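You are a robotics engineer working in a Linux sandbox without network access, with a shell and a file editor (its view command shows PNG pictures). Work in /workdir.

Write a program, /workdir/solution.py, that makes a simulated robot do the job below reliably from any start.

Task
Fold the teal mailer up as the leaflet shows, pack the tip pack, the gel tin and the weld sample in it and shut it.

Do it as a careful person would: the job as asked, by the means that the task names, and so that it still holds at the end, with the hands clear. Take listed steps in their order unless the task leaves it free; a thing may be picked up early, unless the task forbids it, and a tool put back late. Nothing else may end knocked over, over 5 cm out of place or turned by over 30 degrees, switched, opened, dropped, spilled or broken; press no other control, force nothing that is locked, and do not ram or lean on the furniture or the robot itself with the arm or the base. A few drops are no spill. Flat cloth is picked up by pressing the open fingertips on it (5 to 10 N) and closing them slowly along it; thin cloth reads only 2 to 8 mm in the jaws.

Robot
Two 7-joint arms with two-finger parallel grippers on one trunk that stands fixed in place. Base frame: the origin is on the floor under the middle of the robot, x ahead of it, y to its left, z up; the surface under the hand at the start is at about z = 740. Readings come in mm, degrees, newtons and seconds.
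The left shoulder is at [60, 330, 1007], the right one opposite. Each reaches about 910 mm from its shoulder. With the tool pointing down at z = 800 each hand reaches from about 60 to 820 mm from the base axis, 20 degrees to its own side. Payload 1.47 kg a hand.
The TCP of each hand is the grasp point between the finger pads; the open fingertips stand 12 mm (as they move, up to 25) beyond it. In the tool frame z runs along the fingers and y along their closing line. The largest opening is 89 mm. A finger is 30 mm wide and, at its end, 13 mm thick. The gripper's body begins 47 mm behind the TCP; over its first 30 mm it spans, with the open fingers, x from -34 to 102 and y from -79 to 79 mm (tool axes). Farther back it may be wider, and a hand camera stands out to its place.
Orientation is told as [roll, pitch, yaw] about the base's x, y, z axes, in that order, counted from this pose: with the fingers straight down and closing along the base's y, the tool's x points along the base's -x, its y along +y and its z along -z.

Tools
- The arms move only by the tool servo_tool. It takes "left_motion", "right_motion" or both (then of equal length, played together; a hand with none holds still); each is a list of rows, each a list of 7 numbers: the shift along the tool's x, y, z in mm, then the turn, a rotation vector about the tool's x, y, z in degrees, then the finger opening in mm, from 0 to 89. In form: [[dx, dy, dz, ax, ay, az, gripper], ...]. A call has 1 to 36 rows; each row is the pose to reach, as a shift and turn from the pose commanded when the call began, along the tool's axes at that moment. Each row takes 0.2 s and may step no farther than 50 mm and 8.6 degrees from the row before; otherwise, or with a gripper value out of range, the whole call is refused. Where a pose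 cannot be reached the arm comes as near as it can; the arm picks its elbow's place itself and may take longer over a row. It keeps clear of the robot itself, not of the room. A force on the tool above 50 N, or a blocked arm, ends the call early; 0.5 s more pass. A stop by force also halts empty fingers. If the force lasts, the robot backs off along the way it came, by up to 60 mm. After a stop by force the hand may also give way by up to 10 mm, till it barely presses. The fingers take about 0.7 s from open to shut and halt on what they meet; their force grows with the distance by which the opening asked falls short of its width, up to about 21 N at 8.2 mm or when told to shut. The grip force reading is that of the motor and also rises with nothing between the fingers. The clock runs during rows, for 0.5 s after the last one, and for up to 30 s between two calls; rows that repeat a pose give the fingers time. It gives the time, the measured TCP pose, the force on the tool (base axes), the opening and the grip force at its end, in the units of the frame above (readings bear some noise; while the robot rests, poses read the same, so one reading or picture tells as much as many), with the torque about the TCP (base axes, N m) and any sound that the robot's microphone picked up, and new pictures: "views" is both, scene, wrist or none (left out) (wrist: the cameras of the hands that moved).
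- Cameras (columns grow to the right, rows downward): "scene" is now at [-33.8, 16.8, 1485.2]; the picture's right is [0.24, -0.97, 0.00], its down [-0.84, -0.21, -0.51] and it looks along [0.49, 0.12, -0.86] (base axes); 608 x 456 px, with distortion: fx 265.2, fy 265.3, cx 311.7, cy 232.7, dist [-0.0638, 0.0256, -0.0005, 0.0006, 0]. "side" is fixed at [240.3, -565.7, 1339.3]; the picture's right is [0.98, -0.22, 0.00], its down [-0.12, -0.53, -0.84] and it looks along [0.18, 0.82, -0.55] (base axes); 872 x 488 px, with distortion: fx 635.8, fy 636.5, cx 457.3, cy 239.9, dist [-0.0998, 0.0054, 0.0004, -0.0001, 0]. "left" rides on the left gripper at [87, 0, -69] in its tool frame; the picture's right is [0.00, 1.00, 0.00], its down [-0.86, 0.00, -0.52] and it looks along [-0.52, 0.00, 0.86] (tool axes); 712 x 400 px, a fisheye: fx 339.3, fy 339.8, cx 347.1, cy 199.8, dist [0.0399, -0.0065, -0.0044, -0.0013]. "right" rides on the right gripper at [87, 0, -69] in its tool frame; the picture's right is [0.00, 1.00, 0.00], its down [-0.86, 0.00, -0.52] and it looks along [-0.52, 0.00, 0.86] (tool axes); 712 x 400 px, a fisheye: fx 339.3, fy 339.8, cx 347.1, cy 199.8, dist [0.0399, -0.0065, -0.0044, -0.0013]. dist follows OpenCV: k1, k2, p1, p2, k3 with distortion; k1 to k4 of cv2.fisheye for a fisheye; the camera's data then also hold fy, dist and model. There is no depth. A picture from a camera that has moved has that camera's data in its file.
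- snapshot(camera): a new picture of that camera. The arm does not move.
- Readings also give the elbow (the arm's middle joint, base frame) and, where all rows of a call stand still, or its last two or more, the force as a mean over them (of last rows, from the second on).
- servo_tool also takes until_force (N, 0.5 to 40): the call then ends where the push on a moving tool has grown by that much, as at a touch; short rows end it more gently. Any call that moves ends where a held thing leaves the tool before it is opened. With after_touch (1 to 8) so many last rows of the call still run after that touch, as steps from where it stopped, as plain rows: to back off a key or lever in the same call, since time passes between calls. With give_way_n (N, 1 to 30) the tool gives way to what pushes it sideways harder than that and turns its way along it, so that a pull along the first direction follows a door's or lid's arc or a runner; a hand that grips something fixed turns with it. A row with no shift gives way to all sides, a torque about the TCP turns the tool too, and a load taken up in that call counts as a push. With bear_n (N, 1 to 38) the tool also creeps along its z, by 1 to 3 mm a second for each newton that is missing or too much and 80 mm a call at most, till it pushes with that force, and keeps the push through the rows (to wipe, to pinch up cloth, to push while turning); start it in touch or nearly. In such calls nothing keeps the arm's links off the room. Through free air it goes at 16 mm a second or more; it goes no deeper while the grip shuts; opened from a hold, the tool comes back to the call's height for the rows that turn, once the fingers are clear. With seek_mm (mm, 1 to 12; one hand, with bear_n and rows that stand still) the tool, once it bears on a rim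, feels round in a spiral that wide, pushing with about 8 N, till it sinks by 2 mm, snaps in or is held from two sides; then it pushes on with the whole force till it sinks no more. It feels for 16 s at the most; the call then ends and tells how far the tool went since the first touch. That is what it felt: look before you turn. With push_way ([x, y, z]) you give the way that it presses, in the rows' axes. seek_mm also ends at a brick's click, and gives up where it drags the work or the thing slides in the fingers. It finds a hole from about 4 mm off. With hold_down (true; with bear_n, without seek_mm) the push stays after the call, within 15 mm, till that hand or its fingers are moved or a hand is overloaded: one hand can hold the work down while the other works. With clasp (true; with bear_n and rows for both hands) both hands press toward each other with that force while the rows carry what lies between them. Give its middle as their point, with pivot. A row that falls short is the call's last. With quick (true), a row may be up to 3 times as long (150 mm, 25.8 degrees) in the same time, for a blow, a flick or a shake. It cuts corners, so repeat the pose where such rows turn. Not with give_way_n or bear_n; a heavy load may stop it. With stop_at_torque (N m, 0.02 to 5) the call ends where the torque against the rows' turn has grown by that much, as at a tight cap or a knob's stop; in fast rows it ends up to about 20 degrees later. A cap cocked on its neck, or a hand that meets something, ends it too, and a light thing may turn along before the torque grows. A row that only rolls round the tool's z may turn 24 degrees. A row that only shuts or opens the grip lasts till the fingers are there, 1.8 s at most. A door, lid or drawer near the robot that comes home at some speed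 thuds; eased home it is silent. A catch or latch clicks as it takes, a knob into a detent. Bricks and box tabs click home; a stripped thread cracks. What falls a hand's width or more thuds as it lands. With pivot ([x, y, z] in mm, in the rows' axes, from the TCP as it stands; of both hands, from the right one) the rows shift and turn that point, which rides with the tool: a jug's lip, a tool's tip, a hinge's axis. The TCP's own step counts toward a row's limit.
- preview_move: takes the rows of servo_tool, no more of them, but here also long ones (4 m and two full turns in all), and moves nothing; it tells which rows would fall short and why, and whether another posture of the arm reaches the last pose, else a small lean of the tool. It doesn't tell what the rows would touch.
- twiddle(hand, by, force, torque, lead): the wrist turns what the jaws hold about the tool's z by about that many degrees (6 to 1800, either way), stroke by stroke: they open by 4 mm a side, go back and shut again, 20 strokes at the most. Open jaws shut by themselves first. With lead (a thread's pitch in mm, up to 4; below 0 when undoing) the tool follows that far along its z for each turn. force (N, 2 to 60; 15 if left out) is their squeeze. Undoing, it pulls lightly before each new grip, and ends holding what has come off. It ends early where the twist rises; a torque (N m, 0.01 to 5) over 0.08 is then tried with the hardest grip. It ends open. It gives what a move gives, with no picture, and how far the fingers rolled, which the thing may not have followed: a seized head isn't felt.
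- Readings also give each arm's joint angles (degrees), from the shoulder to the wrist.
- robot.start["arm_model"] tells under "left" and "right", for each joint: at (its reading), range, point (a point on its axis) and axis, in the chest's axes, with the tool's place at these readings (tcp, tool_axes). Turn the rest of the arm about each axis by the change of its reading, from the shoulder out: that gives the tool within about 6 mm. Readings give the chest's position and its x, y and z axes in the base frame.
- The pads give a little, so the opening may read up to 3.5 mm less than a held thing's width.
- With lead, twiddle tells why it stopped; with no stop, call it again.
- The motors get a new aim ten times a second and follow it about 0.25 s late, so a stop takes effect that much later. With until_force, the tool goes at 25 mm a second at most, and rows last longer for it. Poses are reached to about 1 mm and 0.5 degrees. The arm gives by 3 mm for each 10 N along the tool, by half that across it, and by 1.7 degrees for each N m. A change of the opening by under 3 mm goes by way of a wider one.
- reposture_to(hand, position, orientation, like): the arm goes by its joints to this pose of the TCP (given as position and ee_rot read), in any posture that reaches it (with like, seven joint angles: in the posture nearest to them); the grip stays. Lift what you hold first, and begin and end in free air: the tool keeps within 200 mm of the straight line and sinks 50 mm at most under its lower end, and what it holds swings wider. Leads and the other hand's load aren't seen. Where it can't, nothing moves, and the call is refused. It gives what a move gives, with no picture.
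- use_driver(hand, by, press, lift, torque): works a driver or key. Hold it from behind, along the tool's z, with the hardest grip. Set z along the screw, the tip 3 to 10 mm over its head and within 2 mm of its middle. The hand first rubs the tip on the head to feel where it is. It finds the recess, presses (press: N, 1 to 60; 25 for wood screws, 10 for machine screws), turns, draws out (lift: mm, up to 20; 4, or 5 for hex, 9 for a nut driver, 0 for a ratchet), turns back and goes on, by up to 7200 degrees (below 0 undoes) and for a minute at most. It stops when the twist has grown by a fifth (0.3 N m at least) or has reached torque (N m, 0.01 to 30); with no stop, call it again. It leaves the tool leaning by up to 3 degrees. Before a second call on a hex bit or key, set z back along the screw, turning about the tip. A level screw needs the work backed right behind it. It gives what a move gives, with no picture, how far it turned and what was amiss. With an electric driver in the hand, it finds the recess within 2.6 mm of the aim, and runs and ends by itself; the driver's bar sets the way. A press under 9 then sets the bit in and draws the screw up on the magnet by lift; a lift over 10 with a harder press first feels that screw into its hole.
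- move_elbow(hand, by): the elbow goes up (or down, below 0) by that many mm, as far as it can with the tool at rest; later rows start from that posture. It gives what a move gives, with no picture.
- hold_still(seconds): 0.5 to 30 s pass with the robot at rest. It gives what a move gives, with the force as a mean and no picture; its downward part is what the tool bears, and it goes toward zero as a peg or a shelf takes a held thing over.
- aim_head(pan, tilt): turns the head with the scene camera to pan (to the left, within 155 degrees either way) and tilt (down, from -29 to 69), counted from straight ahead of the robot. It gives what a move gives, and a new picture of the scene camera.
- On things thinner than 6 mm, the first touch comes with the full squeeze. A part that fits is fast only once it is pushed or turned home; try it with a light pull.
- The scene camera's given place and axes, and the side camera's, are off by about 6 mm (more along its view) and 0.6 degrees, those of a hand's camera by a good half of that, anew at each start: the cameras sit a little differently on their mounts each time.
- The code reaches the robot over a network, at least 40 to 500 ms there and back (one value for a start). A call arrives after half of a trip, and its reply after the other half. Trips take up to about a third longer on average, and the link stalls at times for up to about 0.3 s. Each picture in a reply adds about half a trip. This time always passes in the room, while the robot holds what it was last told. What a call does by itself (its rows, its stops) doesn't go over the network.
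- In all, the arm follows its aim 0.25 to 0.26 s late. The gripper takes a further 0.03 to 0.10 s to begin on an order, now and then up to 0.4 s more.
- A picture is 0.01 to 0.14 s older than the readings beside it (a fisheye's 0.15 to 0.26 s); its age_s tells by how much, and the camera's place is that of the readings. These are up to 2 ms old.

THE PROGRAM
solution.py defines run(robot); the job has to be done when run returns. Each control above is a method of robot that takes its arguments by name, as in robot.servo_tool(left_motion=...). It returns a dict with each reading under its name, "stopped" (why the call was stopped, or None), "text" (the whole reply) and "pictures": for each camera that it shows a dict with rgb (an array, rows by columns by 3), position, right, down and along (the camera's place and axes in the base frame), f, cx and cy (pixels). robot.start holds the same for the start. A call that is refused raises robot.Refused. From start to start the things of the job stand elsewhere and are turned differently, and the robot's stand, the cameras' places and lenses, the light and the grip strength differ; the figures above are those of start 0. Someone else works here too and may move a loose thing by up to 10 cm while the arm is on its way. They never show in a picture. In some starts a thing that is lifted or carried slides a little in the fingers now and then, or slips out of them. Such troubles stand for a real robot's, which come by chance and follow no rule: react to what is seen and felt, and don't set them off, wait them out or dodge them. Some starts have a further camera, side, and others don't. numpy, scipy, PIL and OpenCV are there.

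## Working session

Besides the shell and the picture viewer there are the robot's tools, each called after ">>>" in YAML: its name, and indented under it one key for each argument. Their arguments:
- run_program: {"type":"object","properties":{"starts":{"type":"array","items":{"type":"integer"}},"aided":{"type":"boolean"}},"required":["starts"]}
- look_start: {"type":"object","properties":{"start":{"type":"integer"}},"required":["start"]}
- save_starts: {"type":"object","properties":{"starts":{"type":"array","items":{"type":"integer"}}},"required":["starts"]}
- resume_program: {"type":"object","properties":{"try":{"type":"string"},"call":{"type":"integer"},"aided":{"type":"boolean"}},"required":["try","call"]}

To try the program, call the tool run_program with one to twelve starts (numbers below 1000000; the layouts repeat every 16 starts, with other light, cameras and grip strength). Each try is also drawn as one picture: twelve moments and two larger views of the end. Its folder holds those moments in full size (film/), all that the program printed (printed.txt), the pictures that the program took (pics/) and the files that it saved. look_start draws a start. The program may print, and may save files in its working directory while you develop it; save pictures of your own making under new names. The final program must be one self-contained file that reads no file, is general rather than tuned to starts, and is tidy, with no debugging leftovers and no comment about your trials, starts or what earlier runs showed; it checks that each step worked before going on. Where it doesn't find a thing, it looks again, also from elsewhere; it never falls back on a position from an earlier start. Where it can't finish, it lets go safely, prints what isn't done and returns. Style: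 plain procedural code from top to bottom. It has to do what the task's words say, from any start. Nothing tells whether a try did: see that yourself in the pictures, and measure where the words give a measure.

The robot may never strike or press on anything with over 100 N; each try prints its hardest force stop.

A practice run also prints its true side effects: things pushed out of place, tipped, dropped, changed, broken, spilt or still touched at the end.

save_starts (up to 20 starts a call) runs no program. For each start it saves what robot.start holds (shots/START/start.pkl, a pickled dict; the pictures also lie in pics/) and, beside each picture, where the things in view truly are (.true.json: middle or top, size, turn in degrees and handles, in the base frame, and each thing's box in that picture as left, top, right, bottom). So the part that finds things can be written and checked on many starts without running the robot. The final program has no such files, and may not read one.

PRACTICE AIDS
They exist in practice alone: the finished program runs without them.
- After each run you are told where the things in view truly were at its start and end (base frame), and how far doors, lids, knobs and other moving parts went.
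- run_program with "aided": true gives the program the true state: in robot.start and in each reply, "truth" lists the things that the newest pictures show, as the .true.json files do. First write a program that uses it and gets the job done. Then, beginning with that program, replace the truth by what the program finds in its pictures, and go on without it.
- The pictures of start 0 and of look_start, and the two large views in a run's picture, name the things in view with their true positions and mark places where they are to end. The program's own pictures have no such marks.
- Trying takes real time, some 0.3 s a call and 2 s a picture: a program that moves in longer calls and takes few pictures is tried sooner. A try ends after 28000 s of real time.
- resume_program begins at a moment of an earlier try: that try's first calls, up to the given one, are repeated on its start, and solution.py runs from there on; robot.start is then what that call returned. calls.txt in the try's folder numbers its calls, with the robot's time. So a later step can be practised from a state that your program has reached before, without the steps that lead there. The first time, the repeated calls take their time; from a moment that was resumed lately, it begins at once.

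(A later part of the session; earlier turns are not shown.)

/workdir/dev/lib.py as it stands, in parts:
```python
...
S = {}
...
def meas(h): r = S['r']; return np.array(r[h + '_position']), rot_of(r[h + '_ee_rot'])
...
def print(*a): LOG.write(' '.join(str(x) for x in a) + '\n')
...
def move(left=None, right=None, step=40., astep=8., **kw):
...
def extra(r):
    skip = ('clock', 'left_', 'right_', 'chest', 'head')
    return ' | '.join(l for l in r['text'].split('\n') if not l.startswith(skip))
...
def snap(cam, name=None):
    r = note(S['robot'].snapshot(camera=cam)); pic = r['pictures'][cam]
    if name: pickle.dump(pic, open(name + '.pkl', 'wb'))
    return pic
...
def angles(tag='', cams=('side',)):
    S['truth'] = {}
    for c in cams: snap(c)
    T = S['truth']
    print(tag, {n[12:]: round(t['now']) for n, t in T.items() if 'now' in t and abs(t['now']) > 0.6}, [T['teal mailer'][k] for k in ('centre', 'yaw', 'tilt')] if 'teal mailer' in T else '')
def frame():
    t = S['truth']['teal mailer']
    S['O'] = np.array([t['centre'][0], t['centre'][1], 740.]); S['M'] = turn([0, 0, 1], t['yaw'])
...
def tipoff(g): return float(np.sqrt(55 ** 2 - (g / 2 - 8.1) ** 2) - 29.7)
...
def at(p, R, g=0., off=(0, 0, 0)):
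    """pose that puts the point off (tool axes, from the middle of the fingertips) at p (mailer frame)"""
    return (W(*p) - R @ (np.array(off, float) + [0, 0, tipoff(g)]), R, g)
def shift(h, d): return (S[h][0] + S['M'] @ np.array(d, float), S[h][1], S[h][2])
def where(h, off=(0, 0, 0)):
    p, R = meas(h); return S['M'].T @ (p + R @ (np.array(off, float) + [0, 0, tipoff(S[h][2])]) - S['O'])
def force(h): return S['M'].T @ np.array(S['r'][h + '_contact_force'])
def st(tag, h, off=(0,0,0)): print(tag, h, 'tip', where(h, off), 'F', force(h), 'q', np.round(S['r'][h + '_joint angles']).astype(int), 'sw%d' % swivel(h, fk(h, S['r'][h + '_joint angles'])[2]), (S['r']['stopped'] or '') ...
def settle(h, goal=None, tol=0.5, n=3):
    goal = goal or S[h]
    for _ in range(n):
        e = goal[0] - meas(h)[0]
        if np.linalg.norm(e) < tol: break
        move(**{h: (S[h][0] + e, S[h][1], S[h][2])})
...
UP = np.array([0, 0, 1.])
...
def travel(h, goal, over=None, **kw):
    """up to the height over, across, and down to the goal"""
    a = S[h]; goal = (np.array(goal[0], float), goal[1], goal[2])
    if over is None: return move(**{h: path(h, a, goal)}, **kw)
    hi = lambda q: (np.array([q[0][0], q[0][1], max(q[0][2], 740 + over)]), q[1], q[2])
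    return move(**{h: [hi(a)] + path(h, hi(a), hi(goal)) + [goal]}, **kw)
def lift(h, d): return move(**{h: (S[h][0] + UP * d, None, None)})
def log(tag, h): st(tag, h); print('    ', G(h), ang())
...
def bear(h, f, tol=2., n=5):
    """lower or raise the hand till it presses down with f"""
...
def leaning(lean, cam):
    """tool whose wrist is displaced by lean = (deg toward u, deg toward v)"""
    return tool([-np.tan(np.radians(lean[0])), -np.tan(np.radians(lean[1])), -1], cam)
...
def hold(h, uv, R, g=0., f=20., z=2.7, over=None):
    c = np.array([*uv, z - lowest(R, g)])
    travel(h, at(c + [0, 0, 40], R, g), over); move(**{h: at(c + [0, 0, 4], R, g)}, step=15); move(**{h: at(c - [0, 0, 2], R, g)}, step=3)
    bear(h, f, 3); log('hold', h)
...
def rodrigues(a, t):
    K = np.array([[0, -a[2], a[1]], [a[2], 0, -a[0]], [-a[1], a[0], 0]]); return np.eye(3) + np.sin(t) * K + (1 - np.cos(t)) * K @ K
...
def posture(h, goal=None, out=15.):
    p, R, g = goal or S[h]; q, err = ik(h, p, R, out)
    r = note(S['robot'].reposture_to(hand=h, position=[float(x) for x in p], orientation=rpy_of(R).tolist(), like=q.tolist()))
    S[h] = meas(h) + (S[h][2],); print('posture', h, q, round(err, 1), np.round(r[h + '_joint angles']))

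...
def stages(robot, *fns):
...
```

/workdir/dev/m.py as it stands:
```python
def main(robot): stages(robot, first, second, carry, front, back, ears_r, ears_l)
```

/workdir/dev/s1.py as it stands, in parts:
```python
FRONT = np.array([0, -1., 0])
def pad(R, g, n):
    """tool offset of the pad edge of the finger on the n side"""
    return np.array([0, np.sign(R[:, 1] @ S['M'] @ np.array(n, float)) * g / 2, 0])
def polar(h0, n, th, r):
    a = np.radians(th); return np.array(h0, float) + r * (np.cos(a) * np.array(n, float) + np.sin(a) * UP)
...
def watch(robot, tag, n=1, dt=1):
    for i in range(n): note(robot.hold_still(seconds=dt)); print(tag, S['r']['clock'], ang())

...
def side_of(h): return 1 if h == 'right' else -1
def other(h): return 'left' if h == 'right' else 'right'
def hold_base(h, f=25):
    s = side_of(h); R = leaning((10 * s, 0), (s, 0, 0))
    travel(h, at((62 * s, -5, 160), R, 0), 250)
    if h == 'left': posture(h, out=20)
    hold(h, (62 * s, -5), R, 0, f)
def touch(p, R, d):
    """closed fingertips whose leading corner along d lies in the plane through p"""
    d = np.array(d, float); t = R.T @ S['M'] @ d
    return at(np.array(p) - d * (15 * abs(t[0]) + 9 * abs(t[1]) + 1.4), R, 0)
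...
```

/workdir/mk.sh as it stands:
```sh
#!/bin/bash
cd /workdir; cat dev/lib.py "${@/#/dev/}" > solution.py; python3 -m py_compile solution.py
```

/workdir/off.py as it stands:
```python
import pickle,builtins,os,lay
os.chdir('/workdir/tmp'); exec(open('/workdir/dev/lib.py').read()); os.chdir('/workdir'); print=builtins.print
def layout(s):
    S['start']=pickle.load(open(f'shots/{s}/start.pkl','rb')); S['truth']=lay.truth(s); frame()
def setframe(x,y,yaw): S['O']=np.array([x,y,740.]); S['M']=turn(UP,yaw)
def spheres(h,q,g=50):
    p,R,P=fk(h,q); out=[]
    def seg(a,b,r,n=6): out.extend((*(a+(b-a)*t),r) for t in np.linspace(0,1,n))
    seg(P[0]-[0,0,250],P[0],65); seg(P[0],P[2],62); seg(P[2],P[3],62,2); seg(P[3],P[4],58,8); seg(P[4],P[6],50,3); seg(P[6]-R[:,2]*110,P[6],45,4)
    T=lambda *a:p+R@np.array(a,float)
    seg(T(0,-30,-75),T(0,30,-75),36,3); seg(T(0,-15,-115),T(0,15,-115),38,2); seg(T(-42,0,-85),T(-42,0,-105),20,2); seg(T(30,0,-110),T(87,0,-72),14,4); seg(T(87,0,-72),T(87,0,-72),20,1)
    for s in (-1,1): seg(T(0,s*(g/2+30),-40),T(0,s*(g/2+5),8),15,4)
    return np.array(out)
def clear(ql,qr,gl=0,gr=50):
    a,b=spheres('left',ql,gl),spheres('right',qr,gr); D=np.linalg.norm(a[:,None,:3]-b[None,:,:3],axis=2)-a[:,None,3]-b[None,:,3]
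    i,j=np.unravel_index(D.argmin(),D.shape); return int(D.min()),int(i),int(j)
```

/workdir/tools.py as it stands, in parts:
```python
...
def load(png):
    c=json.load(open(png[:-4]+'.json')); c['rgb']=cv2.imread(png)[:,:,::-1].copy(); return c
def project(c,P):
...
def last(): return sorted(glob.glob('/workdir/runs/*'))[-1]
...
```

```bash
cd /workdir && ./lg
```

```text
== /workdir/runs/027_start0
posture left [ 89.6 -33.2 -81.1 134.4  -0.5  63.6   9.4] 0.0 [ 89. -31. -81. 134.   2.  64.   7.]
hold left tip [45.7 36.1  7.9] F [ 0.7 -3.9 17.2] q [ 117  -38 -114  139   -7   43    3] sw33  
     (0.0, 17.6, [-0.12, 0.02, -0.02]) ({'front wall': 88, 'back wall': 21, 'right outer wall': 1}, [[361.0, 240.0, 742.0], -90.0, 1])
pushed right tip [ 42.6 -28.8  23.5] F [ -0.2 -10.3   4. ] q [ 54  34  16 105 -42  42   8] sw9  
     (0.0, 15.6, [-0.03, 0.19, -0.01]) ({'front wall': 137, 'back wall': 19, 'right front ear': -4, 'right outer wall': 1, 'left front ear': -4}, [[366.0, 241.0, 743.0], -91.0, 1])
held 90.8 ({'front wall': 138, 'back wall': 19, 'right front ear': -7, 'right outer wall': 1, 'left front ear': -7}, [[367.0, 241.0, 742.0], -90.0, 1])
free right tip [ 44.5 -84.6  37.1] F [-0.2  0.4  0.2] q [ 58  30  18 109 -42  44  14] sw8  
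     (0.0, 15.3, [0.02, -0.03, -0.02]) ({'back wall': 19, 'front wall': 82, 'right front ear': -1, 'right outer wall': 1, 'left outer wall': 1}, [[367.0, 241.0, 742.0], -90.0, 0])
hold right tip [185.1   1.6   4.3] F [ 9.4 -4.1 23.7] q [ 45  20   6 131  12  22 129] sw1  
     (53.6, 7.4, [-0.48, 0.34, 0.07]) ({'back wall': 19, 'right front ear': -1, 'front wall': 82, 'left outer wall': 1}, [[366.0, 242.0, 741.0], -90.0, 0])
== checkpoint front 110.8
behind left tip [ 30.4 269.9  45. ] F [-0.2  0.3  0.2] q [ 154  -40 -139  101  -20   48  111] sw24  
     (0.0, 17.7, [0.03, 0.01, 0.04]) ({'right front ear': -1, 'back wall': 19}, [[366.0, 242.0, 742.0], -90.0, 0])
up left tip [ 30.6 -42.4 121. ] F [-0.5 -0.4  0.5] q [ 136   16 -125  140   26   76   86] sw-14  
     (0.0, 17.1, [0.02, 0.04, 0.0]) ({'tuck flap': -12, 'lid': 6, 'right front ear': -1, 'front wall': 82, 'back wall': 127}, [[362.0, 243.0, 742.0], -89.0, 0])
held 125.0 ({'tuck flap': -12, 'lid': 6, 'right front ear': -1, 'front wall': 82, 'back wall': 127}, [[362.0, 243.0, 742.0], -89.0, 0])
eased left tip [ 30.8  19.8 152.8] F [-0.9  0.4 -1.2] q [ 132    2 -121  126   15   78   96] sw-1  
     (0.0, 16.9, [-0.03, 0.02, -0.03]) ({'tuck flap': -12, 'lid': 4, 'right front ear': -1, 'back wall': 104, 'front wall': 82}, [[362.0, 243.0, 742.0], -89.0, 0])
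slid left tip [30.9 42.3 79.6] F [1.2 1.3 0.4] q [ 137  -17 -125  127    1   66  105] sw13  
     (0.0, 17.0, [-0.02, 0.03, -0.01]) ({'lid': 3, 'back wall': 104, 'tuck flap': -12, 'right front ear': -1, 'front wall': 82}, [[362.0, 243.0, 742.0], -89.0, 0])
over left tip [29.5 -2.3 54.5] F [1.2 3.1 2.3] q [ 135  -10 -123  138    7   59  100] sw8  
     (0.0, 16.8, [-0.01, -0.02, -0.03]) ({'lid': 7, 'back wall': 137, 'front wall': 82, 'right back ear': -2, 'right front ear': -1, 'tuck flap': -12}, [[361.0, 243.0, 742.0], -89.0, 0])
pushed left tip [29.1 20.9 29.9] F [-1.7  3.1 14.5] q [ 139  -20 -127  133   -2   57  107] sw15  
     (0.0, 16.9, [0.21, 0.19, -0.09]) ({'back wall': 142, 'lid': 2, 'right back ear': -10, 'front wall': 82, 'right front ear': -1, 'tuck flap': -12, 'left back ear': -10}, [[361.0, 243.0, 741.0], -89.0, 0])
held 143.0 ({'back wall': 146, 'lid': 2, 'right back ear': -23, 'front wall': 82, 'right front ear': -1, 'left back ear': -23, 'tuck flap': -12}, [[361.0, 243.0, 741.0], -89.0, 0])
free left tip [29.5 83.5 57.8] F [0.  0.  0.2] q [ 144  -27 -131  118   -6   66  110] sw20  
     (0.0, 17.4, [-0.02, -0.03, -0.01]) ({'lid': 1, 'back wall': 86, 'right front ear': -1, 'right back ear': -9, 'tuck flap': -12, 'left back ear': -9}, [[361.0, 243.0, 742.0], -89.0, 0])
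  !! right err 53.2 0.7 stopped in row 3 (right hand): the held thing left the tool;
back {'tuck flap': -12, 'right front ear': -1, 'right back ear': -9, 'lid': 1, 'front wall': 82, 'back wall': 86} [[361.0, 243.0, 741.0], -89.0, 0]
== checkpoint back 153.1
posture left [ 26.5 -36.7 -27.7 154.2  -7.2  58.7  98.4] 0.0 [ 24. -36. -26. 154.  -5.  58.  97.]
hold left tip [-61.7  -6.4   4.8] F [ 0.3 -9.6 22.3] q [ 36  -8 -37 164  13  23  78] sw4  
     (0.0, 14.9, [0.25, 0.25, 0.13]) ({'left front ear': -1, 'left back ear': -9, 'front wall': 82, 'back wall': 80}, [[361.0, 243.0, 741.0], -89.0, 0])
by ear right tip [134.9  91.3  33.6] F [16.1  8.2 16.9] q [ 157  -62 -116  118  -63   22 -105] sw53  
     (0.0, 15.4, [0.01, 0.05, 0.08]) ({'right back ear': -16, 'right lid wing': 3, 'left front ear': -1, 'front wall': 82, 'left back ear': -9, 'back wall': 68}, [[362.0, 244.0, 741.0], -89.0, 0])
ear right tip [69.  15.5 23.9] F [-0.1 -0.2 -0.5] q [ 175  -66 -105  117 -103   59  -59] sw61  
     (0.0, 17.0, [0.0, -0.01, -0.01]) ({'left front ear': -1, 'right back ear': -10, 'right front ear': -1, 'front wall': 82, 'left back ear': -9, 'back wall': 65, 'right lid wing': 1}, [[362.0, 244.0, 741.0], -89.0, 0])
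held 191.9 ({'left front ear': -1, 'right front ear': -1, 'right back ear': -10, 'front wall': 82, 'left back ear': -9, 'back wall': 65, 'right lid wing': 1}, [[362.0, 244.0, 741.0], -89.0, 0])
free right tip [150.3   7.2  85.1] F [-0.6  0.5 -0.4] q [152 -59 -92 134 -98  54 -61] sw59  
     (0.0, 17.2, [-0.06, 0.0, 0.02]) ({'left front ear': -1, 'front wall': 82, 'left back ear': -9, 'back wall': 65, 'right front ear': -1, 'right lid wing': 1}, [[363.0, 244.0, 741.0], -89.0, 0])
by ear right tip [125.9 -83.9  25.1] F [ 0.3  0.2 -0.2] q [164 -67 -99 128 -81  56 -70] sw65  
     (0.0, 17.4, [0.01, -0.01, -0.01]) ({'right front ear': -1, 'left front ear': -1, 'front wall': 82, 'left back ear': -9, 'back wall': 65}, [[363.0, 244.0, 741.0], -89.0, 0])
ear right tip [ 71.7 -18.3  24.4] F [0.4 0.7 1.3] q [ 174  -71 -102  110  -78   58  -80] sw67  
     (0.0, 17.7, [0.0, 0.01, -0.01]) ({'right front ear': 144, 'left front ear': -1, 'front wall': 77, 'left back ear': -9, 'back wall': 65, 'right back ear': -10}, [[364.0, 244.0, 741.0], -89.0, 0])
held 211.8 ({'right front ear': 144, 'left front ear': -1, 'front wall': 76, 'left back ear': -9, 'back wall': 65, 'right back ear': -10}, [[364.0, 244.0, 741.0], -89.0, 0])
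free right tip [150.7 -39.2  84.8] F [ 0.8  0.6 -0.2] q [155 -65 -90 127 -72  61 -80] sw66  
     (0.0, 17.1, [-0.01, 0.04, -0.01]) ({'left front ear': -1, 'front wall': 75, 'left back ear': -9, 'back wall': 65, 'right front ear': 85}, [[364.0, 244.0, 741.0], -89.0, 0])
ears {'left front ear': -1, 'front wall': 75, 'left back ear': -9, 'back wall': 65, 'right front ear': 85} [[364.0, 244.0, 741.0], -89.0, 0]
== checkpoint ears_r 219.6
hold right tip [65.1 -5.7  4.3] F [ 7.  -8.5 25.7] q [110  59 -65 103  72  59 105] sw-50  
     (0.0, 15.5, [-0.45, 0.19, -0.06]) ({'right front ear': 85, 'right back ear': -10, 'front wall': 75, 'back wall': 66, 'right lid wing': 1, 'tuck flap': -12}, [[364.0, 245.0, 741.0], -89.0, 0])
posture left [-36.1 -13.8   0.  140.9  21.7  69.3 134.2] 0.0 [-36. -14.  -0. 141.  22.  69. 134.]
by ear left tip [-132.1   86.8   35.3] F [-5.4  3.8 10.2] q [-28  13   4 135  40  54 127] sw1  
     (0.0, 15.6, [0.01, -0.07, 0.04]) ({'right front ear': 85, 'left back ear': -12, 'front wall': 75, 'right back ear': -9, 'back wall': 59}, [[365.0, 245.0, 742.0], -89.0, 0])
ear left tip [-66.8  18.3  30.1] F [0.4 0.4 0.4] q [-14 -13  18 168  87  19 106] sw-4  
     (0.0, 17.3, [0.01, 0.03, 0.0]) ({'right front ear': 85, 'left back ear': -10, 'left front ear': -1, 'right back ear': -9, 'front wall': 75, 'back wall': 65}, [[365.0, 246.0, 741.0], -89.0, 0])
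held 257.6 ({'right front ear': 85, 'left back ear': -10, 'left front ear': -1, 'right back ear': -9, 'front wall': 75, 'back wall': 65}, [[365.0, 246.0, 741.0], -89.0, 0])
free left tip [-147.3    7.6   89.2] F [-0.5  0.4  0.4] q [-33 -27   8 167  52  40 118] sw-3  
     (0.0, 17.0, [0.02, 0.01, 0.0]) ({'right front ear': 85, 'right back ear': -9, 'front wall': 75, 'back wall': 65, 'left front ear': -1}, [[365.0, 246.0, 741.0], -89.0, 0])
by ear left tip [-124.3  -83.4   29.5] F [-0.1  0.3  0.5] q [-37 -26  19 173  34  43 134] sw-8  
     (0.0, 17.7, [0.02, -0.04, 0.01]) ({'right front ear': 85, 'left front ear': -1, 'right back ear': -9, 'front wall': 75, 'back wall': 65}, [[366.0, 246.0, 741.0], -89.0, 0])
ear left tip [-69.  -15.5  29.6] F [-0.5  0.5  0.4] q [-30 -14  28 164  38  36 145] sw-6  
     (0.0, 16.8, [-0.01, -0.02, 0.01]) ({'left front ear': 148, 'right front ear': 85, 'front wall': 76, 'right back ear': -9, 'left back ear': -10, 'back wall': 65}, [[366.0, 246.0, 741.0], -89.0, 0])
held 275.8 ({'left front ear': 148, 'right front ear': 85, 'front wall': 76, 'right back ear': -9, 'left back ear': -10, 'back wall': 65}, [[366.0, 246.0, 741.0], -89.0, 0])
free left tip [-147.6  -38.    90.3] F [0.  0.5 0. ] q [-40 -27  16 161  26  54 138] sw-8  
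     (0.0, 17.1, [0.01, -0.02, -0.03]) ({'right front ear': 85, 'right back ear': -9, 'front wall': 74, 'left front ear': 87, 'back wall': 65}, [[366.0, 247.0, 741.0], -89.0, 0])
ears {'right front ear': 85, 'right back ear': -9, 'front wall': 74, 'left front ear': 87, 'back wall': 65} [[366.0, 247.0, 741.0], -89.0, 0]
== checkpoint ears_l 283.6
```

```bash
cd /workdir && cat > dev/g.py <<'E'
def main(robot):
    c = robot.start['pictures']['side']; a, d, r = (np.array(c[k]) for k in ('along', 'down', 'right')); p = np.array(c['position']) + a * 430 + d * 60
    S['strict'] = False; out = []
    for x, gs in ((-a, (0, 45, 89)), (r, (0,))):
        R = np.column_stack([x, np.cross(d, x), d])
        for g in gs:
            travel('right', (p, R, g)); move(right=[S['right']] * 4); out.append((snap('side'), meas('right'), g))
    pickle.dump(out, open('grip.pkl', 'wb'))
E
./mk.sh g.py
```

```text
(no output)
```

>>> run_program:
  starts: [0]

```text
start 0: the program ran to its end; ended at 25 s after 13 calls; force stops 0; side effects: none; picture: runs/028_start0/film.png
truly, at the start (base frame, mm): teal mailer middle [403.0, 233.0, 741.0], turned -86.0 degrees; tip pack middle [325.0, -50.0, 748.0], turned 165.0 degrees; teal mailer inside top [407.0, 234.0, 743.0], turned -86.0 degrees; gel tin middle [529.0, 3.0, 749.0], turned -124.0 degrees; weld sample middle [588.0, -79.0, 749.0], turned 147.0 degrees; teal mailer right inner wall middle [416.0, 48.0, 741.0], turned to -0.0 degrees (shut 90.0, open 0.0); teal mailer right wall top middle [414.0, 79.0, 741.0], turned to -0.0 degrees (shut 90.0, open 0.0); teal mailer right outer wall middle [412.0, 111.0, 741.0], turned to -0.0 degrees (shut 90.0, open 0.0); teal mailer right back ear middle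 [490.0, 127.0, 741.0], turned to 0.0 degrees (shut 90.0, open 0.0); teal mailer back wall middle [483.0, 239.0, 741.0], turned to -0.0 degrees (shut 90.0, open 0.0); teal mailer left back ear middle [474.0, 351.0, 741.0], turned to 0.0 degrees (shut 90.0, open 0.0); teal mailer left outer wall middle [394.0, 356.0, 741.0], turned to -0.0 degrees (shut 90.0, open 0.0); teal mailer right front ear middle [332.0, 116.0, 741.0], turned to -0.0 degrees (shut 90.0, open 0.0); teal mailer lid middle [562.0, 245.0, 741.0], turned to -0.0 degrees (shut 90.0, open 0.0); teal mailer left wall top middle [392.0, 388.0, 741.0], turned to -0.0 degrees (shut 90.0, open 0.0); teal mailer front wall middle [323.0, 228.0, 741.0], turned to 0.0 degrees (shut 90.0, open 0.0)
truly, at the end (base frame, mm): teal mailer middle [403.0, 233.0, 741.0], turned -86.0 degrees; tip pack middle [325.0, -50.0, 748.0], turned 165.0 degrees; teal mailer inside top [407.0, 234.0, 743.0], turned -86.0 degrees; gel tin middle [529.0, 3.0, 749.0], turned -124.0 degrees; weld sample middle [588.0, -79.0, 749.0], turned 147.0 degrees; teal mailer back wall middle [483.0, 239.0, 741.0], turned to -0.0 degrees (shut 90.0, open 0.0); teal mailer left back ear middle [474.0, 351.0, 741.0], turned to 0.0 degrees (shut 90.0, open 0.0); teal mailer left outer wall middle [394.0, 356.0, 741.0], turned to -0.0 degrees (shut 90.0, open 0.0); teal mailer lid middle [562.0, 245.0, 741.0], turned to -0.0 degrees (shut 90.0, open 0.0); teal mailer left wall top middle [392.0, 388.0, 741.0], turned to -0.0 degrees (shut 90.0, open 0.0); teal mailer front wall middle [323.0, 228.0, 741.0], turned to 0.0 degrees (shut 90.0, open 0.0); teal mailer left lid wing middle [555.0, 348.0, 741.0], turned to 0.0 degrees (shut 90.0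, open 0.0); teal mailer left front ear middle [316.0, 340.0, 741.0], turned to -0.0 degrees (shut 90.0, open 0.0); teal mailer left inner wall middle [389.0, 419.0, 741.0], turned to -0.0 degrees (shut 90.0, open 0.0); teal mailer right back ear middle [490.0, 127.0, 741.0], turned to 0.0 degrees (shut 90.0, open 0.0); teal mailer right outer wall middle [412.0, 111.0, 741.0], turned to -0.0 degrees (shut 90.0, open 0.0)
truly, parts that move: teal mailer right inner wall turns from 90 (shut) to 0 (open) degrees: -0 at the start, -0 to -0 on the way, -0 at the end; teal mailer right wall top turns from 90 (shut) to 0 (open) degrees: -0 at the start, -0 to -0 on the way, -0 at the end; teal mailer right outer wall turns from 90 (shut) to 0 (open) degrees: -0 at the start, -0 to -0 on the way, -0 at the end; teal mailer right back ear turns from 90 (shut) to 0 (open) degrees: 0 at the start, 0 to 0 on the way, 0 at the end; teal mailer back wall turns from 90 (shut) to 0 (open) degrees: -0 at the start, -0 to -0 on the way, -0 at the end; teal mailer left back ear turns from 90 (shut) to 0 (open) degrees: 0 at the start, 0 to 0 on the way, 0 at the end; teal mailer left outer wall turns from 90 (shut) to 0 (open) degrees: -0 at the start, -0 to -0 on the way, -0 at the end; teal mailer right front ear turns from 90 (shut) to 0 (open) degrees: -0 at the start, -0 to -0 on the way, -0 at the end
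```

```bash
cd /workdir && ./lg; cat > t2.py <<'E'
import pickle,tools,numpy as np,cv2
ims=[]
for i,(c,(p,R),g) in enumerate(pickle.load(open(tools.last()+'/grip.pkl','rb'))):
    k=2.2; U,V=np.meshgrid(np.arange(-110,110,1/k),np.arange(-200,40,1/k)); ax=R[:,1] if i<3 else R[:,0]
    q=tools.project(c,p+U[...,None]*ax+V[...,None]*R[:,2]).astype(np.float32)
    im=cv2.remap(np.ascontiguousarray(c['rgb'][:,:,::-1]),q[...,0],q[...,1],cv2.INTER_CUBIC); im=(255*(im/255.)**.6).astype(np.uint8)
    for t in range(-100,101,20): cv2.line(im,(int((t+110)*k),0),(int((t+110)*k),9999),(0,255,255) if t==0 else (90,200,90),1); cv2.putText(im,str(t),(int((t+110)*k),12),0,.35,(0,0,255))
    for t in range(-180,41,20): cv2.line(im,(0,int((t+200)*k)),(9999,int((t+200)*k)),(0,255,255) if t==0 else (90,200,90),1); cv2.putText(im,str(t),(0,int((t+200)*k)),0,.35,(0,0,255))
    ims.append(im)
cv2.imwrite('v.png',np.hstack(ims))
E
python3 t2.py
```

```text
== /workdir/runs/028_start0
```

View /workdir/v.png

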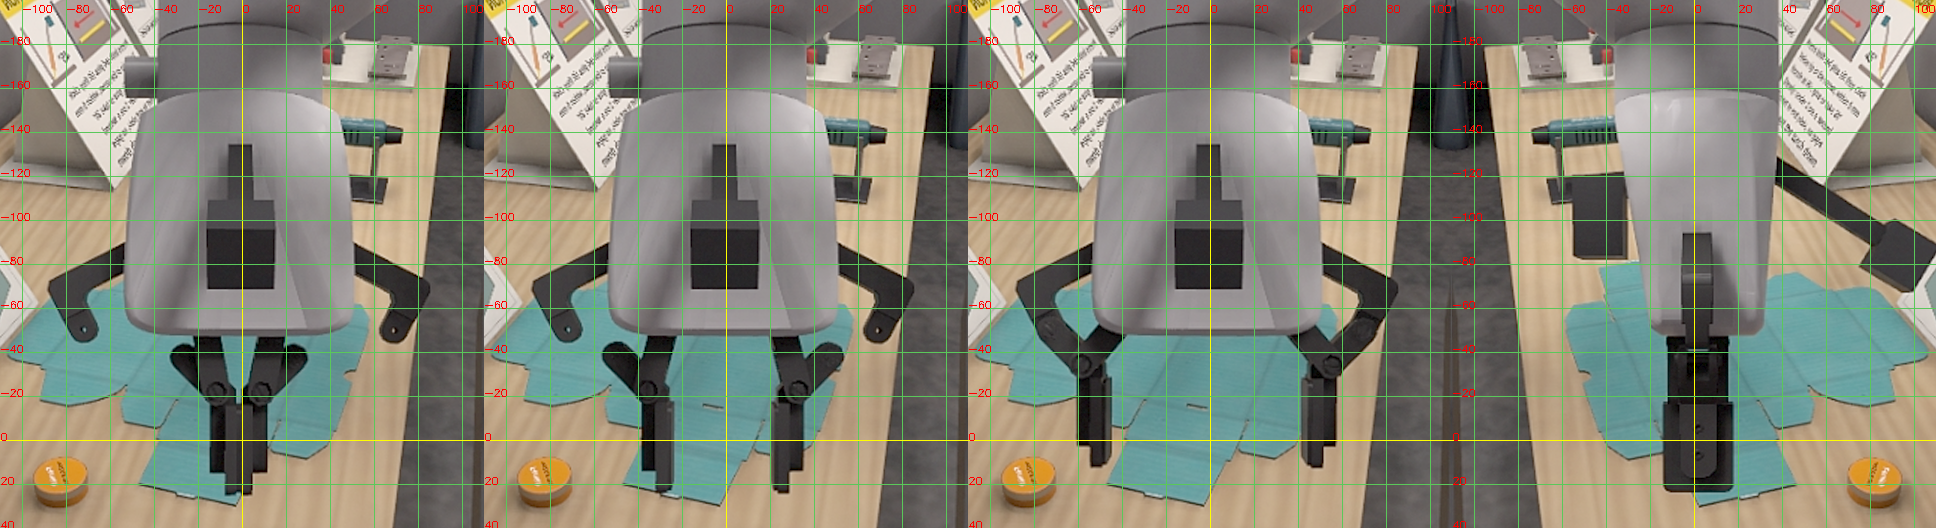

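```bash
cd /workdir && cat >> dev/lib.py <<'E'

def mirrored(half): return half + [(-u, v) for u, v in half[::-1]]
PANELS = {'base': (None, (0, 0), 0, mirrored([(93.2, -51.5), (93.2, 51.5)])),
          'front wall': ('base', (0, -1), 51.5, mirrored([(90, -51.5), (90, -109.5), (10, -109.5), (7, -102.5), (0, -99.5)])),
          'back wall': ('base', (0, 1), 51.5, mirrored([(90, 51.5), (90, 109.4)])),
          'lid': ('back wall', (0, 1), 109.4, mirrored([(82, 109.4), (82, 209)])),
          'tuck flap': ('lid', (0, 1), 209, mirrored([(78, 209), (78, 242), (73, 255), (60, 260)]))}
for s, side in ((1, 'right'), (-1, 'left')):
    flip = lambda pts, e=1: [(s * u, e * v) for u, v in pts]
    for e, end in ((-1, 'front'), (1, 'back')):
        PANELS[f'{side} {end} ear'] = (end + ' wall', (s, 0), 90, flip([(90, 55), (138, 55), (138, 92), (112, 106), (90, 107)], e))
    PANELS[side + ' outer wall'] = ('base', (s, 0), 93.2, flip([(93.2, -52), (151, -52), (151, 52), (93.2, 52)]))
    PANELS[side + ' wall top'] = (side + ' outer wall', (s, 0), 151, flip([(151, -50), (158, -50), (158, 50), (151, 50)]))
    PANELS[side + ' inner wall'] = (side + ' wall top', (s, 0), 158, flip([(158, -48.5), (215, -45.5), (215, 45.5), (158, 48.5)]))
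    PANELS[side + ' lid wing'] = ('lid', (s, 0), 82, flip([(82, 110), (110, 130), (123, 160), (123, 188), (82, 202)]))
def placed(name, pts, folds):
    """points of a panel of the flat blank, folded by the given angles, in the mailer frame"""
    P = np.column_stack([np.array(pts, float), np.zeros(len(pts))])
    while name != 'base':
        parent, n, d, _ = PANELS[name]; n = np.array([*n, 0.])
        P = (P - n * d) @ rodrigues(np.cross(n, UP), np.radians(folds.get(name, 0))).T + n * d; name = parent
    return P + UP * 1.35
E
cat >> off.py <<'E'
from scipy.spatial import cKDTree
def fill(poly,d=3.):
    p=np.array(poly,np.float32); lo,hi=p.min(0),p.max(0)
    g=[(x,y) for x in np.arange(lo[0],hi[0],d) for y in np.arange(lo[1],hi[1],d) if cv2.pointPolygonTest(p,(float(x),float(y)),False)>=0]
    for a,b in zip(p,np.roll(p,-1,0)): g+=list(np.linspace(a,b,int(np.linalg.norm(a-b)/d)+2))
    return np.array(g)
FILL={n:fill(v[3]) for n,v in PANELS.items()}
def parts(g):
    t=tipoff(g); B={'body0':(-25,25,-53,53,-82,-47),'body1':(-36,36,-50,50,-160,-82),'wrist':(-42,42,-42,42,-250,-160),'box':(-57,-33,-22,22,-120,-82),'cam':(75,110,-14,14,-100,-68),'boom':(35,80,-6,6,-128,-90)}
    for s in (1,-1):
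        f=lambda a,b:tuple(sorted((s*a,s*b)))
        B['kn%d'%s]=(-7,7,*f(50,85),-90,-58); B['kb%d'%s]=(-7,7,*f(62,78),-58,-45); B['link%d'%s]=(-14,14,*f(g/2,g/2+30),t-68,t-42); B['fin%d'%s]=(-15,15,*f(g/2,g/2+13),t-42,t-10); B['tip%d'%s]=(-15,15,*f(g/2,g/2+7),t-10,t)
    return B
def gap(pose,pts,skip=()):
    p,R,g=pose; q=(pts-p)@R; best=(999,'')
    for n,b in parts(g).items():
        if n.startswith(skip): continue
        b=np.array(b).reshape(3,2); d=np.maximum(b[:,0]-q,q-b[:,1]); m=d.max(1); v=np.where(m>0,np.linalg.norm(np.maximum(d,0),axis=1),m).min()
        best=min(best,(round(float(v)),n))
    return best
def world(n,folds): return placed(n,FILL[n],folds)@S['M'].T+S['O']
def gaps(pose,folds,touch=(),names=None):
    return min((*gap(pose,world(n,folds),('tip','fin') if n in touch else ()),n) for n in names or PANELS)
def cloud(pose):
    p,R,g=pose; return np.vstack([np.stack(np.meshgrid(*[np.linspace(b[2*i],b[2*i+1],int((b[2*i+1]-b[2*i])/10)+2) for i in range(3)]),-1).reshape(-1,3) for b in parts(g).values()])@R.T+p
def hands(a,b): return gap(a,cloud(b))
exec(open('/workdir/dev/s1.py').read())
E
cat > t3.py <<'E'
exec(open('off.py').read()); layout(0); setframe(360,240,-90)
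F={'front wall':84,'back wall':84,'right front ear':0}
names=['back wall','lid','right lid wing','front wall','right back ear','right front ear','tuck flap']
def pose(al,lean,az,z=30,r0=40):
    a=np.radians(al); r=np.interp(al,[0,80,95,125],[r0,31,31,40]); R=leaning(lean,(np.sin(np.radians(az)),-np.cos(np.radians(az)),0))
    return touch((90+r*np.cos(a),54.5-r*np.sin(a),z),R,(-np.sin(a),-np.cos(a),0))
C={al:{n:world(n,F|{'right back ear':max(al,0)}) for n in names} for al in (-20,0,30,60,90,120,145)}
out=[]
for az in (-45,-20,0,20,45,70,90):
  for lu in (10,20,30,40):
    for lv in (0,-10,-20):
        w=min((*gap(pose(al,(lu,lv),az),C[al][n],('tip','fin') if n=='right back ear' else ()),n,al) for al in C for n in names if not (n=='right back ear' ))
        c=cloud(pose(0,(lu,lv),az)); low=c[c[:,2]<740+110]
        out.append((w,az,lu,lv,'ext',int(240-low[:,1].min())))
for o in sorted(out,reverse=True)[:25]: print(o)
E
python3 t3.py
```

```text
((10, 'body0', 'right lid wing', -20), 45, 40, -20, 'ext', 274)
((7, 'body0', 'right lid wing', 145), 70, 40, -20, 'ext', 289)
((4, 'kb1', 'right lid wing', 60), -45, 40, -20, 'ext', 273)
((3, 'body0', 'right lid wing', -20), 45, 30, -20, 'ext', 257)
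((2, 'kb1', 'right lid wing', -20), 20, 40, -10, 'ext', 271)
((2, 'body0', 'right lid wing', -20), 45, 40, -10, 'ext', 276)
((2, 'body0', 'right lid wing', -20), 20, 40, -20, 'ext', 267)
((-1, 'kb-1', 'right lid wing', 145), 70, 30, -20, 'ext', 283)
((-1, 'body0', 'right lid wing', 145), 70, 30, -10, 'ext', 284)
((-2, 'kb1', 'right lid wing', 30), -20, 40, 0, 'ext', 267)
((-2, 'kb1', 'right lid wing', 30), -20, 40, -10, 'ext', 268)
((-2, 'kb1', 'right lid wing', 0), -20, 40, -20, 'ext', 268)
((-2, 'body0', 'right lid wing', -20), -45, 30, -20, 'ext', 243)
((-3, 'kb1', 'right lid wing', 60), -45, 40, -10, 'ext', 276)
((-3, 'kb1', 'right lid wing', 0), 0, 40, -10, 'ext', 268)
((-3, 'box', 'right lid wing', 145), 0, 40, 0, 'ext', 268)
((-3, 'body0', 'right lid wing', 145), 70, 40, -10, 'ext', 290)
((-3, 'body0', 'right lid wing', -20), 45, 20, -20, 'ext', 249)
((-4, 'kn-1', 'right lid wing', 145), 70, 20, -20, 'ext', 272)
((-4, 'body0', 'right lid wing', 145), 70, 40, 0, 'ext', 290)
((-4, 'body0', 'right lid wing', -20), 45, 30, -10, 'ext', 260)
((-5, 'kn-1', 'right lid wing', 145), 90, 20, -20, 'ext', 274)
((-5, 'kb1', 'right lid wing', -20), 0, 40, -20, 'ext', 267)
((-5, 'body0', 'right lid wing', -20), -20, 30, -10, 'ext', 257)
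((-6, 'kn-1', 'right lid wing', 145), 90, 40, -10, 'ext', 294)
```

```bash
cd /workdir && cat > t3.py <<'E'
exec(open('off.py').read()); layout(0); setframe(360,240,-90)
F={'front wall':84,'back wall':84,'right front ear':0}
names=['back wall','lid','right lid wing','front wall','right front ear','tuck flap','right outer wall','right inner wall']
def pose(al,lean,az,z=26,r0=42):
    a=np.radians(al); r=np.interp(al,[0,80,95,125],[r0,31,31,40]); R=leaning(lean,(np.sin(np.radians(az)),-np.cos(np.radians(az)),0))
    return touch((90+r*np.cos(a),54.5-r*np.sin(a),z),R,(-np.sin(a),-np.cos(a),0))
for az in (0,20,35):
  print('az',az)
  for al in (-28,0,30,60,90,120,145):
    C={n:world(n,F) for n in names}; E=world('right back ear',F|{'right back ear':max(al,0)}); row=[]
    for lean in ((50,-10),(45,-20),(40,-20),(35,-25),(30,-25),(20,-25),(30,-35)):
        q=pose(al,lean,az); w=min((*gap(q,C[n],('tip','fin') if n=='back wall' else ()),n[-4:]) for n in names); w=min(w,(*gap(q,E,('tip','fin')),'ear'))
        row.append('%3d %-5s %-4s'%w)
    print('%4d'%al,' | '.join(row))
E
python3 t3.py
```

```text
az 0
 -28   9 kb1   wing |  -3 kb1   wing |  -6 kn1   wing |  -5 body0 wing | -11 body0 wing | -15 body0 wing |  -6 body0 wing
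   0  12 kb1   wing |   6 kb1   wing |   6 kb1   wing |   8 body0 wing |   1 body0 wing |   0 body0 wing |  11 body0 wing
  30  18 tip-1 wall |  17 tip-1 wall |  17 tip-1 wall |  16 tip-1 wall |  16 body0 wing |  15 link1 wing |  14 tip-1 wall
  60  12 kb-1  wall |  17 tip-1 wall |  17 tip-1 wall |  16 tip-1 wall |  16 tip-1 wall |  17 tip-1 wall |  15 tip-1 wall
  90   9 kb-1  wall |  16 kb-1  wall |  17 tip-1 wall |  16 tip-1 wall |  16 tip-1 wall |  17 tip-1 wall |  14 tip-1 wall
 120   9 kb-1  wall |  16 kb-1  wall |  19 tip-1 wall |  19 tip-1 wall |  18 tip-1 wall |  18 tip-1 wall |  14 body0  ear
 145   9 kb-1  wall |  16 kb-1  wall |  20 box   wing |  25 fin-1 wall |  25 fin-1 wall |  27 body0  ear |  14 body0  ear
az 20
 -28   0 kb1   wing |   3 kb1   wing |   0 body0 wing |  -5 body0 wing |  -6 body0 wing |  -8 body0 wing |   3 link1 wing
   0  16 kb1   wing |  17 tip-1 wall |  11 body0 wing |  11 body0 wing |  10 body0 wing |   7 link1 wing |  16 link1 wing
  30  16 tip-1 wall |  15 tip-1 wall |  15 tip-1 wall |  15 tip-1 wall |  15 tip-1 wall |  16 tip-1 wall |  14 tip-1 wall
  60  13 kb-1  wall |  15 tip-1 wall |  15 tip-1 wall |  15 tip-1 wall |  15 tip-1 wall |  16 tip-1 wall |  14 tip-1 wall
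  90  11 kb-1  wall |  15 tip-1 wall |  15 tip-1 wall |  15 tip-1 wall |  15 tip-1 wall |  16 tip-1 wall |  14 tip-1 wall
 120  11 kb-1  wall |  16 tip-1 wall |  16 tip-1 wall |  15 tip-1 wall |  15 tip-1 wall |  16 tip-1 wall |  14 body0 wall
 145  10 box   wing |  18 cam    ear |  21 cam    ear |  22 cam    ear |  23 fin-1 wall |  24 tip-1 wall |  17 body0 wall
az 35
 -28   9 kb1   wing |   4 body0 wing |   0 body0 wing |   2 body0 wing |   0 body0 wing |  -4 body0 wing |   7 link1 ear 
   0  18 tip-1 wall |  18 tip-1 wall |  18 body0 wing |  18 tip-1 wall |  17 link1 wing |  11 box   wing |  16 tip1  wall
  30  14 tip-1 wall |  13 tip-1 wall |  14 tip-1 wall |  14 tip-1 wall |  15 tip-1 wall |  17 tip-1 wall |  14 tip-1 wall
  60  14 tip-1 wall |  13 tip-1 wall |  14 tip-1 wall |  14 tip-1 wall |  15 tip-1 wall |  17 tip-1 wall |  12 body0  ear
  90  14 tip-1 wall |  13 tip-1 wall |  14 tip-1 wall |  14 tip-1 wall |  15 tip-1 wall |  17 tip-1 wall |  10 body0  ear
 120  14 tip-1 wall |  14 tip-1 wall |  14 tip-1 wall |  14 tip-1 wall |  15 tip-1 wall |  17 body0 wall |   8 body0  ear
 145  11 box   wing |  14 cam    ear |  16 cam    ear |  15 cam    ear |  18 cam    ear |  18 body0 wall |   7 body0 wall
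```

```bash
cd /workdir && python3 - <<'E'
s=open('dev/s1.py').read()
s=s[:s.index('def hold_base(')]
s+='''
def facing(h): return (-.36, -1, 0) if h == 'left' else (0, -1, 0)
def hold_base(h, f=25):
    s = side_of(h); R = leaning((12 * s, 0), facing(h))
    travel(h, at((65 * s, -10, 170), R, 0), 250); posture(h, out=5)
    hold(h, (65 * s, -10), R, 0, f)
def touch(p, R, d):
    """closed fingertips whose leading corner along d lies in the plane through p"""
    d = np.array(d, float); t = R.T @ S['M'] @ d
    return at(np.array(p) - d * (15 * abs(t[0]) + 7 * abs(t[1]) + 1.4), R, 0)
def ear_pose(s, e, al):
    a = np.radians(al); r = np.interp(al, [0, 80, 95, 125], [42, 31, 31, 40])
    lean = (s * np.interp(al, [-10, 40], [47, 30]), np.interp(al, [-10, 40], [-8, -22])) if e > 0 else (15 * s, 0)
    return touch((s * (90 + r * np.cos(a)), e * (54.5 - r * np.sin(a)), np.interp(al, [0, 90], [30, 22])), leaning(lean, FRONT), (-s * np.sin(a), -e * np.cos(a), 0))
def ear(h, e, top=147, wait=5):
    s = side_of(h); p, R, g = ear_pose(s, e, -28 if e > 0 else -20); out = S['M'] @ [45 * s, 0, 25]
    travel(h, (p + out, R, 0), 100); move(**{h: (p, R, 0)}); log('by ear', h)
    move(**{h: [ear_pose(s, e, al) for al in np.linspace(-10, top, 16)]}); log('ear', h)
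    watch(S['robot'], 'held', 1, wait)
    move(**{h: [ear_pose(s, e, al) for al in np.arange(top, 94, -10.)]}); move(**{h: [shift(h, (20 * s, 0, 0)), shift(h, (50 * s, -15, 60))]}); log('free', h)
def ears(h):
    s = side_of(h); hold_base(other(h))
    travel(h, at((200 * s, 0, 150), leaning((25 * s, 0), FRONT), 0), 250); posture(h, out=0)
    ear(h, 1); ear(h, -1); angles('ears', (h,)); frame()
def ears_r(robot): ears('right'); lift('left', 150)
def ears_l(robot): ears('left')
def side_wall(h):
    s = side_of(h); n = np.array([s, 0, 0.]); g = 40; v = -10; h0 = np.array([93.2 * s, v, 0])
    Rl = lambda lean: leaning((lean * s, 0), FRONT)
    outer = lambda p, lean, g: at(p, Rl(lean), g, pad(Rl(lean), g, n))
    R = Rl(-6); A = pad(R, g, n); e = polar(h0, n, 0, 131)
    travel(h, outer(e + UP * 50, -6, g), 100); move(**{h: outer(e + UP * 4, -6, g)}, step=20); settle(h)
    move(**{h: shift(h, (0, 0, -4))}, step=2); bear(h, 3, 1.2); st('table', h, A)
    for i in range(10):
        f = force(h) @ n
        if f > 4.5: break
        move(**{h: shift(h, -n * (8 if i == 0 else 2))}, step=2); st('in', h, A)
    c = S['M'].T @ (S[h][0] + R @ (A + [0, 0, tipoff(g)]) - S['O']); r = (c - h0) @ n; c0 = c - n * r
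    move(**{h: [outer(polar(c0, n, th, r - th / 8), np.interp(th, [6, 36], [-6, 25]), g) for th in np.arange(2, 37, 2.)]}); log('lifted', h)
    move(**{h: [outer(polar(h0, n, th, np.interp(th, [36, 55], [r - 4.5, 100])) + n * 1.4, np.interp(th, [60, 95], [25, 15]), g) for th in np.arange(40, 101, 5.)]}); log('up', h); snap(h)
    top = np.array([89.7 * s, v, 63])
    move(**{h: [outer(polar(top, n, th, 40), 12, g) for th in np.arange(120, 191, 10.)]}); log('over', h); snap(h)
    move(**{h: [outer((50 * s, v, 56), 10, x) for x in (30, 20, 10, 0, 0)] + [outer((50 * s, v, 68), 0, 0)]}); log('closed', h)
    move(**{h: [outer(((50 + x) * s, v, 68), 0, x) for x in (10, 20, 30, 40, 50, 50)]}); log('open', h); snap(h)
    move(**{h: [outer((u * s, v, z), 0, x) for u, x, z in ((100, 50, 60), (99, 47, 50), (97, 42, 40), (96, 35, 31), (95, 27, 25), (95, 18, 22))]}, step=6); log('down', h); snap(h)
    move(**{h: [at((89.7 * s, v, 22), Rl(0), x) for x in (10, 0, 0, 0)]}); log('shut', h); print(extra(S['r']))
    move(**{h: [(None, None, 25)] * 3 + [(S[h][0] + UP * 100, None, 25)]}); angles('side', (h,)); frame()
def side_l(robot): side_wall('left'); lift('right', 150)
def side_r(robot):
    move(right=shift('right', (120, 0, 0))); hold_base('left'); side_wall('right'); lift('left', 150)
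'''
open('dev/s1.py','w').write(s)
open('dev/m.py','w').write("def main(robot): stages(robot, first, second, carry, front, back, ears_r, ears_l, side_l, side_r)\n")
E
./mk.sh s1.py m.py; ./rs 27 back
```

```text
try 027_start0 call (0.0, 68)
```

>>> resume_program:
  try: "027_start0"
  call: 68
  aided: true

```text
start 0: the program ran to its end; ended at 223 s after 29 calls; force stops 0; side effects: none; picture: runs/029_start0/film.png
truly, at the start (base frame, mm): teal mailer middle [403.0, 233.0, 741.0], turned -86.0 degrees; tip pack middle [325.0, -50.0, 748.0], turned 165.0 degrees; teal mailer inside top [407.0, 234.0, 743.0], turned -86.0 degrees; gel tin middle [529.0, 3.0, 749.0], turned -124.0 degrees; weld sample middle [588.0, -79.0, 749.0], turned 147.0 degrees; teal mailer right inner wall middle [416.0, 48.0, 741.0], turned to -0.0 degrees (shut 90.0, open 0.0); teal mailer right wall top middle [414.0, 79.0, 741.0], turned to -0.0 degrees (shut 90.0, open 0.0); teal mailer right outer wall middle [412.0, 111.0, 741.0], turned to -0.0 degrees (shut 90.0, open 0.0); teal mailer right back ear middle [490.0, 127.0, 741.0], turned to 0.0 degrees (shut 90.0, open 0.0); teal mailer back wall middle [483.0, 239.0, 741.0], turned to -0.0 degrees (shut 90.0, open 0.0); teal mailer left back ear middle [474.0, 351.0, 741.0], turned to 0.0 degrees (shut 90.0, open 0.0); teal mailer left outer wall middle [394.0, 356.0, 741.0], turned to -0.0 degrees (shut 90.0, open 0.0); teal mailer right front ear middle [332.0, 116.0, 741.0], turned to -0.0 degrees (shut 90.0, open 0.0); teal mailer lid middle [562.0, 245.0, 741.0], turned to -0.0 degrees (shut 90.0, open 0.0); teal mailer left wall top middle [392.0, 388.0, 741.0], turned to -0.0 degrees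 (shut 90.0, open 0.0); teal mailer front wall middle [323.0, 228.0, 741.0], turned to 0.0 degrees (shut 90.0, open 0.0)
truly, at the end (base frame, mm): teal mailer middle [382.0, 251.0, 741.0], turned -71.0 degrees; tip pack middle [325.0, -50.0, 748.0], turned 165.0 degrees; teal mailer inside top [386.0, 253.0, 743.0], turned -71.0 degrees; gel tin middle [529.0, 3.0, 749.0], turned -124.0 degrees; weld sample middle [588.0, -79.0, 749.0], turned 147.0 degrees; teal mailer left lid wing middle [418.0, 373.0, 848.0], turned to 0.1 degrees (shut 90.0, open 0.0); teal mailer tuck flap middle [467.0, 280.0, 920.0], turned to -5.7 degrees (shut 90.0, open 0.0); teal mailer lid middle [451.0, 275.0, 847.0], turned to 1.0 degrees (shut 90.0, open 0.0); teal mailer left front ear middle [293.0, 340.0, 769.0], turned to -0.9 degrees (shut 90.0, open 0.0); teal mailer front wall middle [329.0, 234.0, 770.0], turned to 82.0 degrees (shut 90.0, open 0.0); teal mailer left back ear middle [403.0, 377.0, 768.0], turned to -8.3 degrees (shut 90.0, open 0.0); teal mailer back wall middle [436.0, 270.0, 770.0], turned to 77.8 degrees (shut 90.0, open 0.0); teal mailer right lid wing middle [484.0, 177.0, 848.0], turned to 0.3 degrees (shut 90.0, open 0.0); teal mailer left outer wall middle [343.0, 367.0, 742.0], turned to 0.3 degrees (shut 90.0, open 0.0); teal mailer left wall top middle [332.0, 398.0, 742.0], turned to -0.0 degrees (shut 90.0, open 0.0); teal mailer left inner wall middle [322.0, 428.0, 742.0], turned to -0.0 degrees (shut 90.0, open 0.0)
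truly, parts that move: teal mailer right inner wall turns from 90 (shut) to 0 (open) degrees: -0 at the start, -0 to 0.5 on the way, 0.3 at the end; teal mailer right wall top turns from 90 (shut) to 0 (open) degrees: -0 at the start, -0.5 to 0.6 on the way, 0.6 at the end; teal mailer right outer wall turns from 90 (shut) to 0 (open) degrees: -0 at the start, -0.3 to 2.3 on the way, 0 at the end; teal mailer right back ear turns from 90 (shut) to 0 (open) degrees: 0 at the start, -21 to 144.5 on the way, 84.3 at the end; teal mailer back wall turns from 90 (shut) to 0 (open) degrees: -0 at the start, -0 to 145.4 on the way, 77.8 at the end; teal mailer left back ear turns from 90 (shut) to 0 (open) degrees: 0 at the start, -21 to 0.1 on the way, -8.3 at the end; teal mailer left outer wall turns from 90 (shut) to 0 (open) degrees: -0 at the start, -0 to 1.9 on the way, 0.3 at the end; teal mailer right front ear turns from 90 (shut) to 0 (open) degrees: -0 at the start, -7.2 to 7.9 on the way, 7.7 at the end
```

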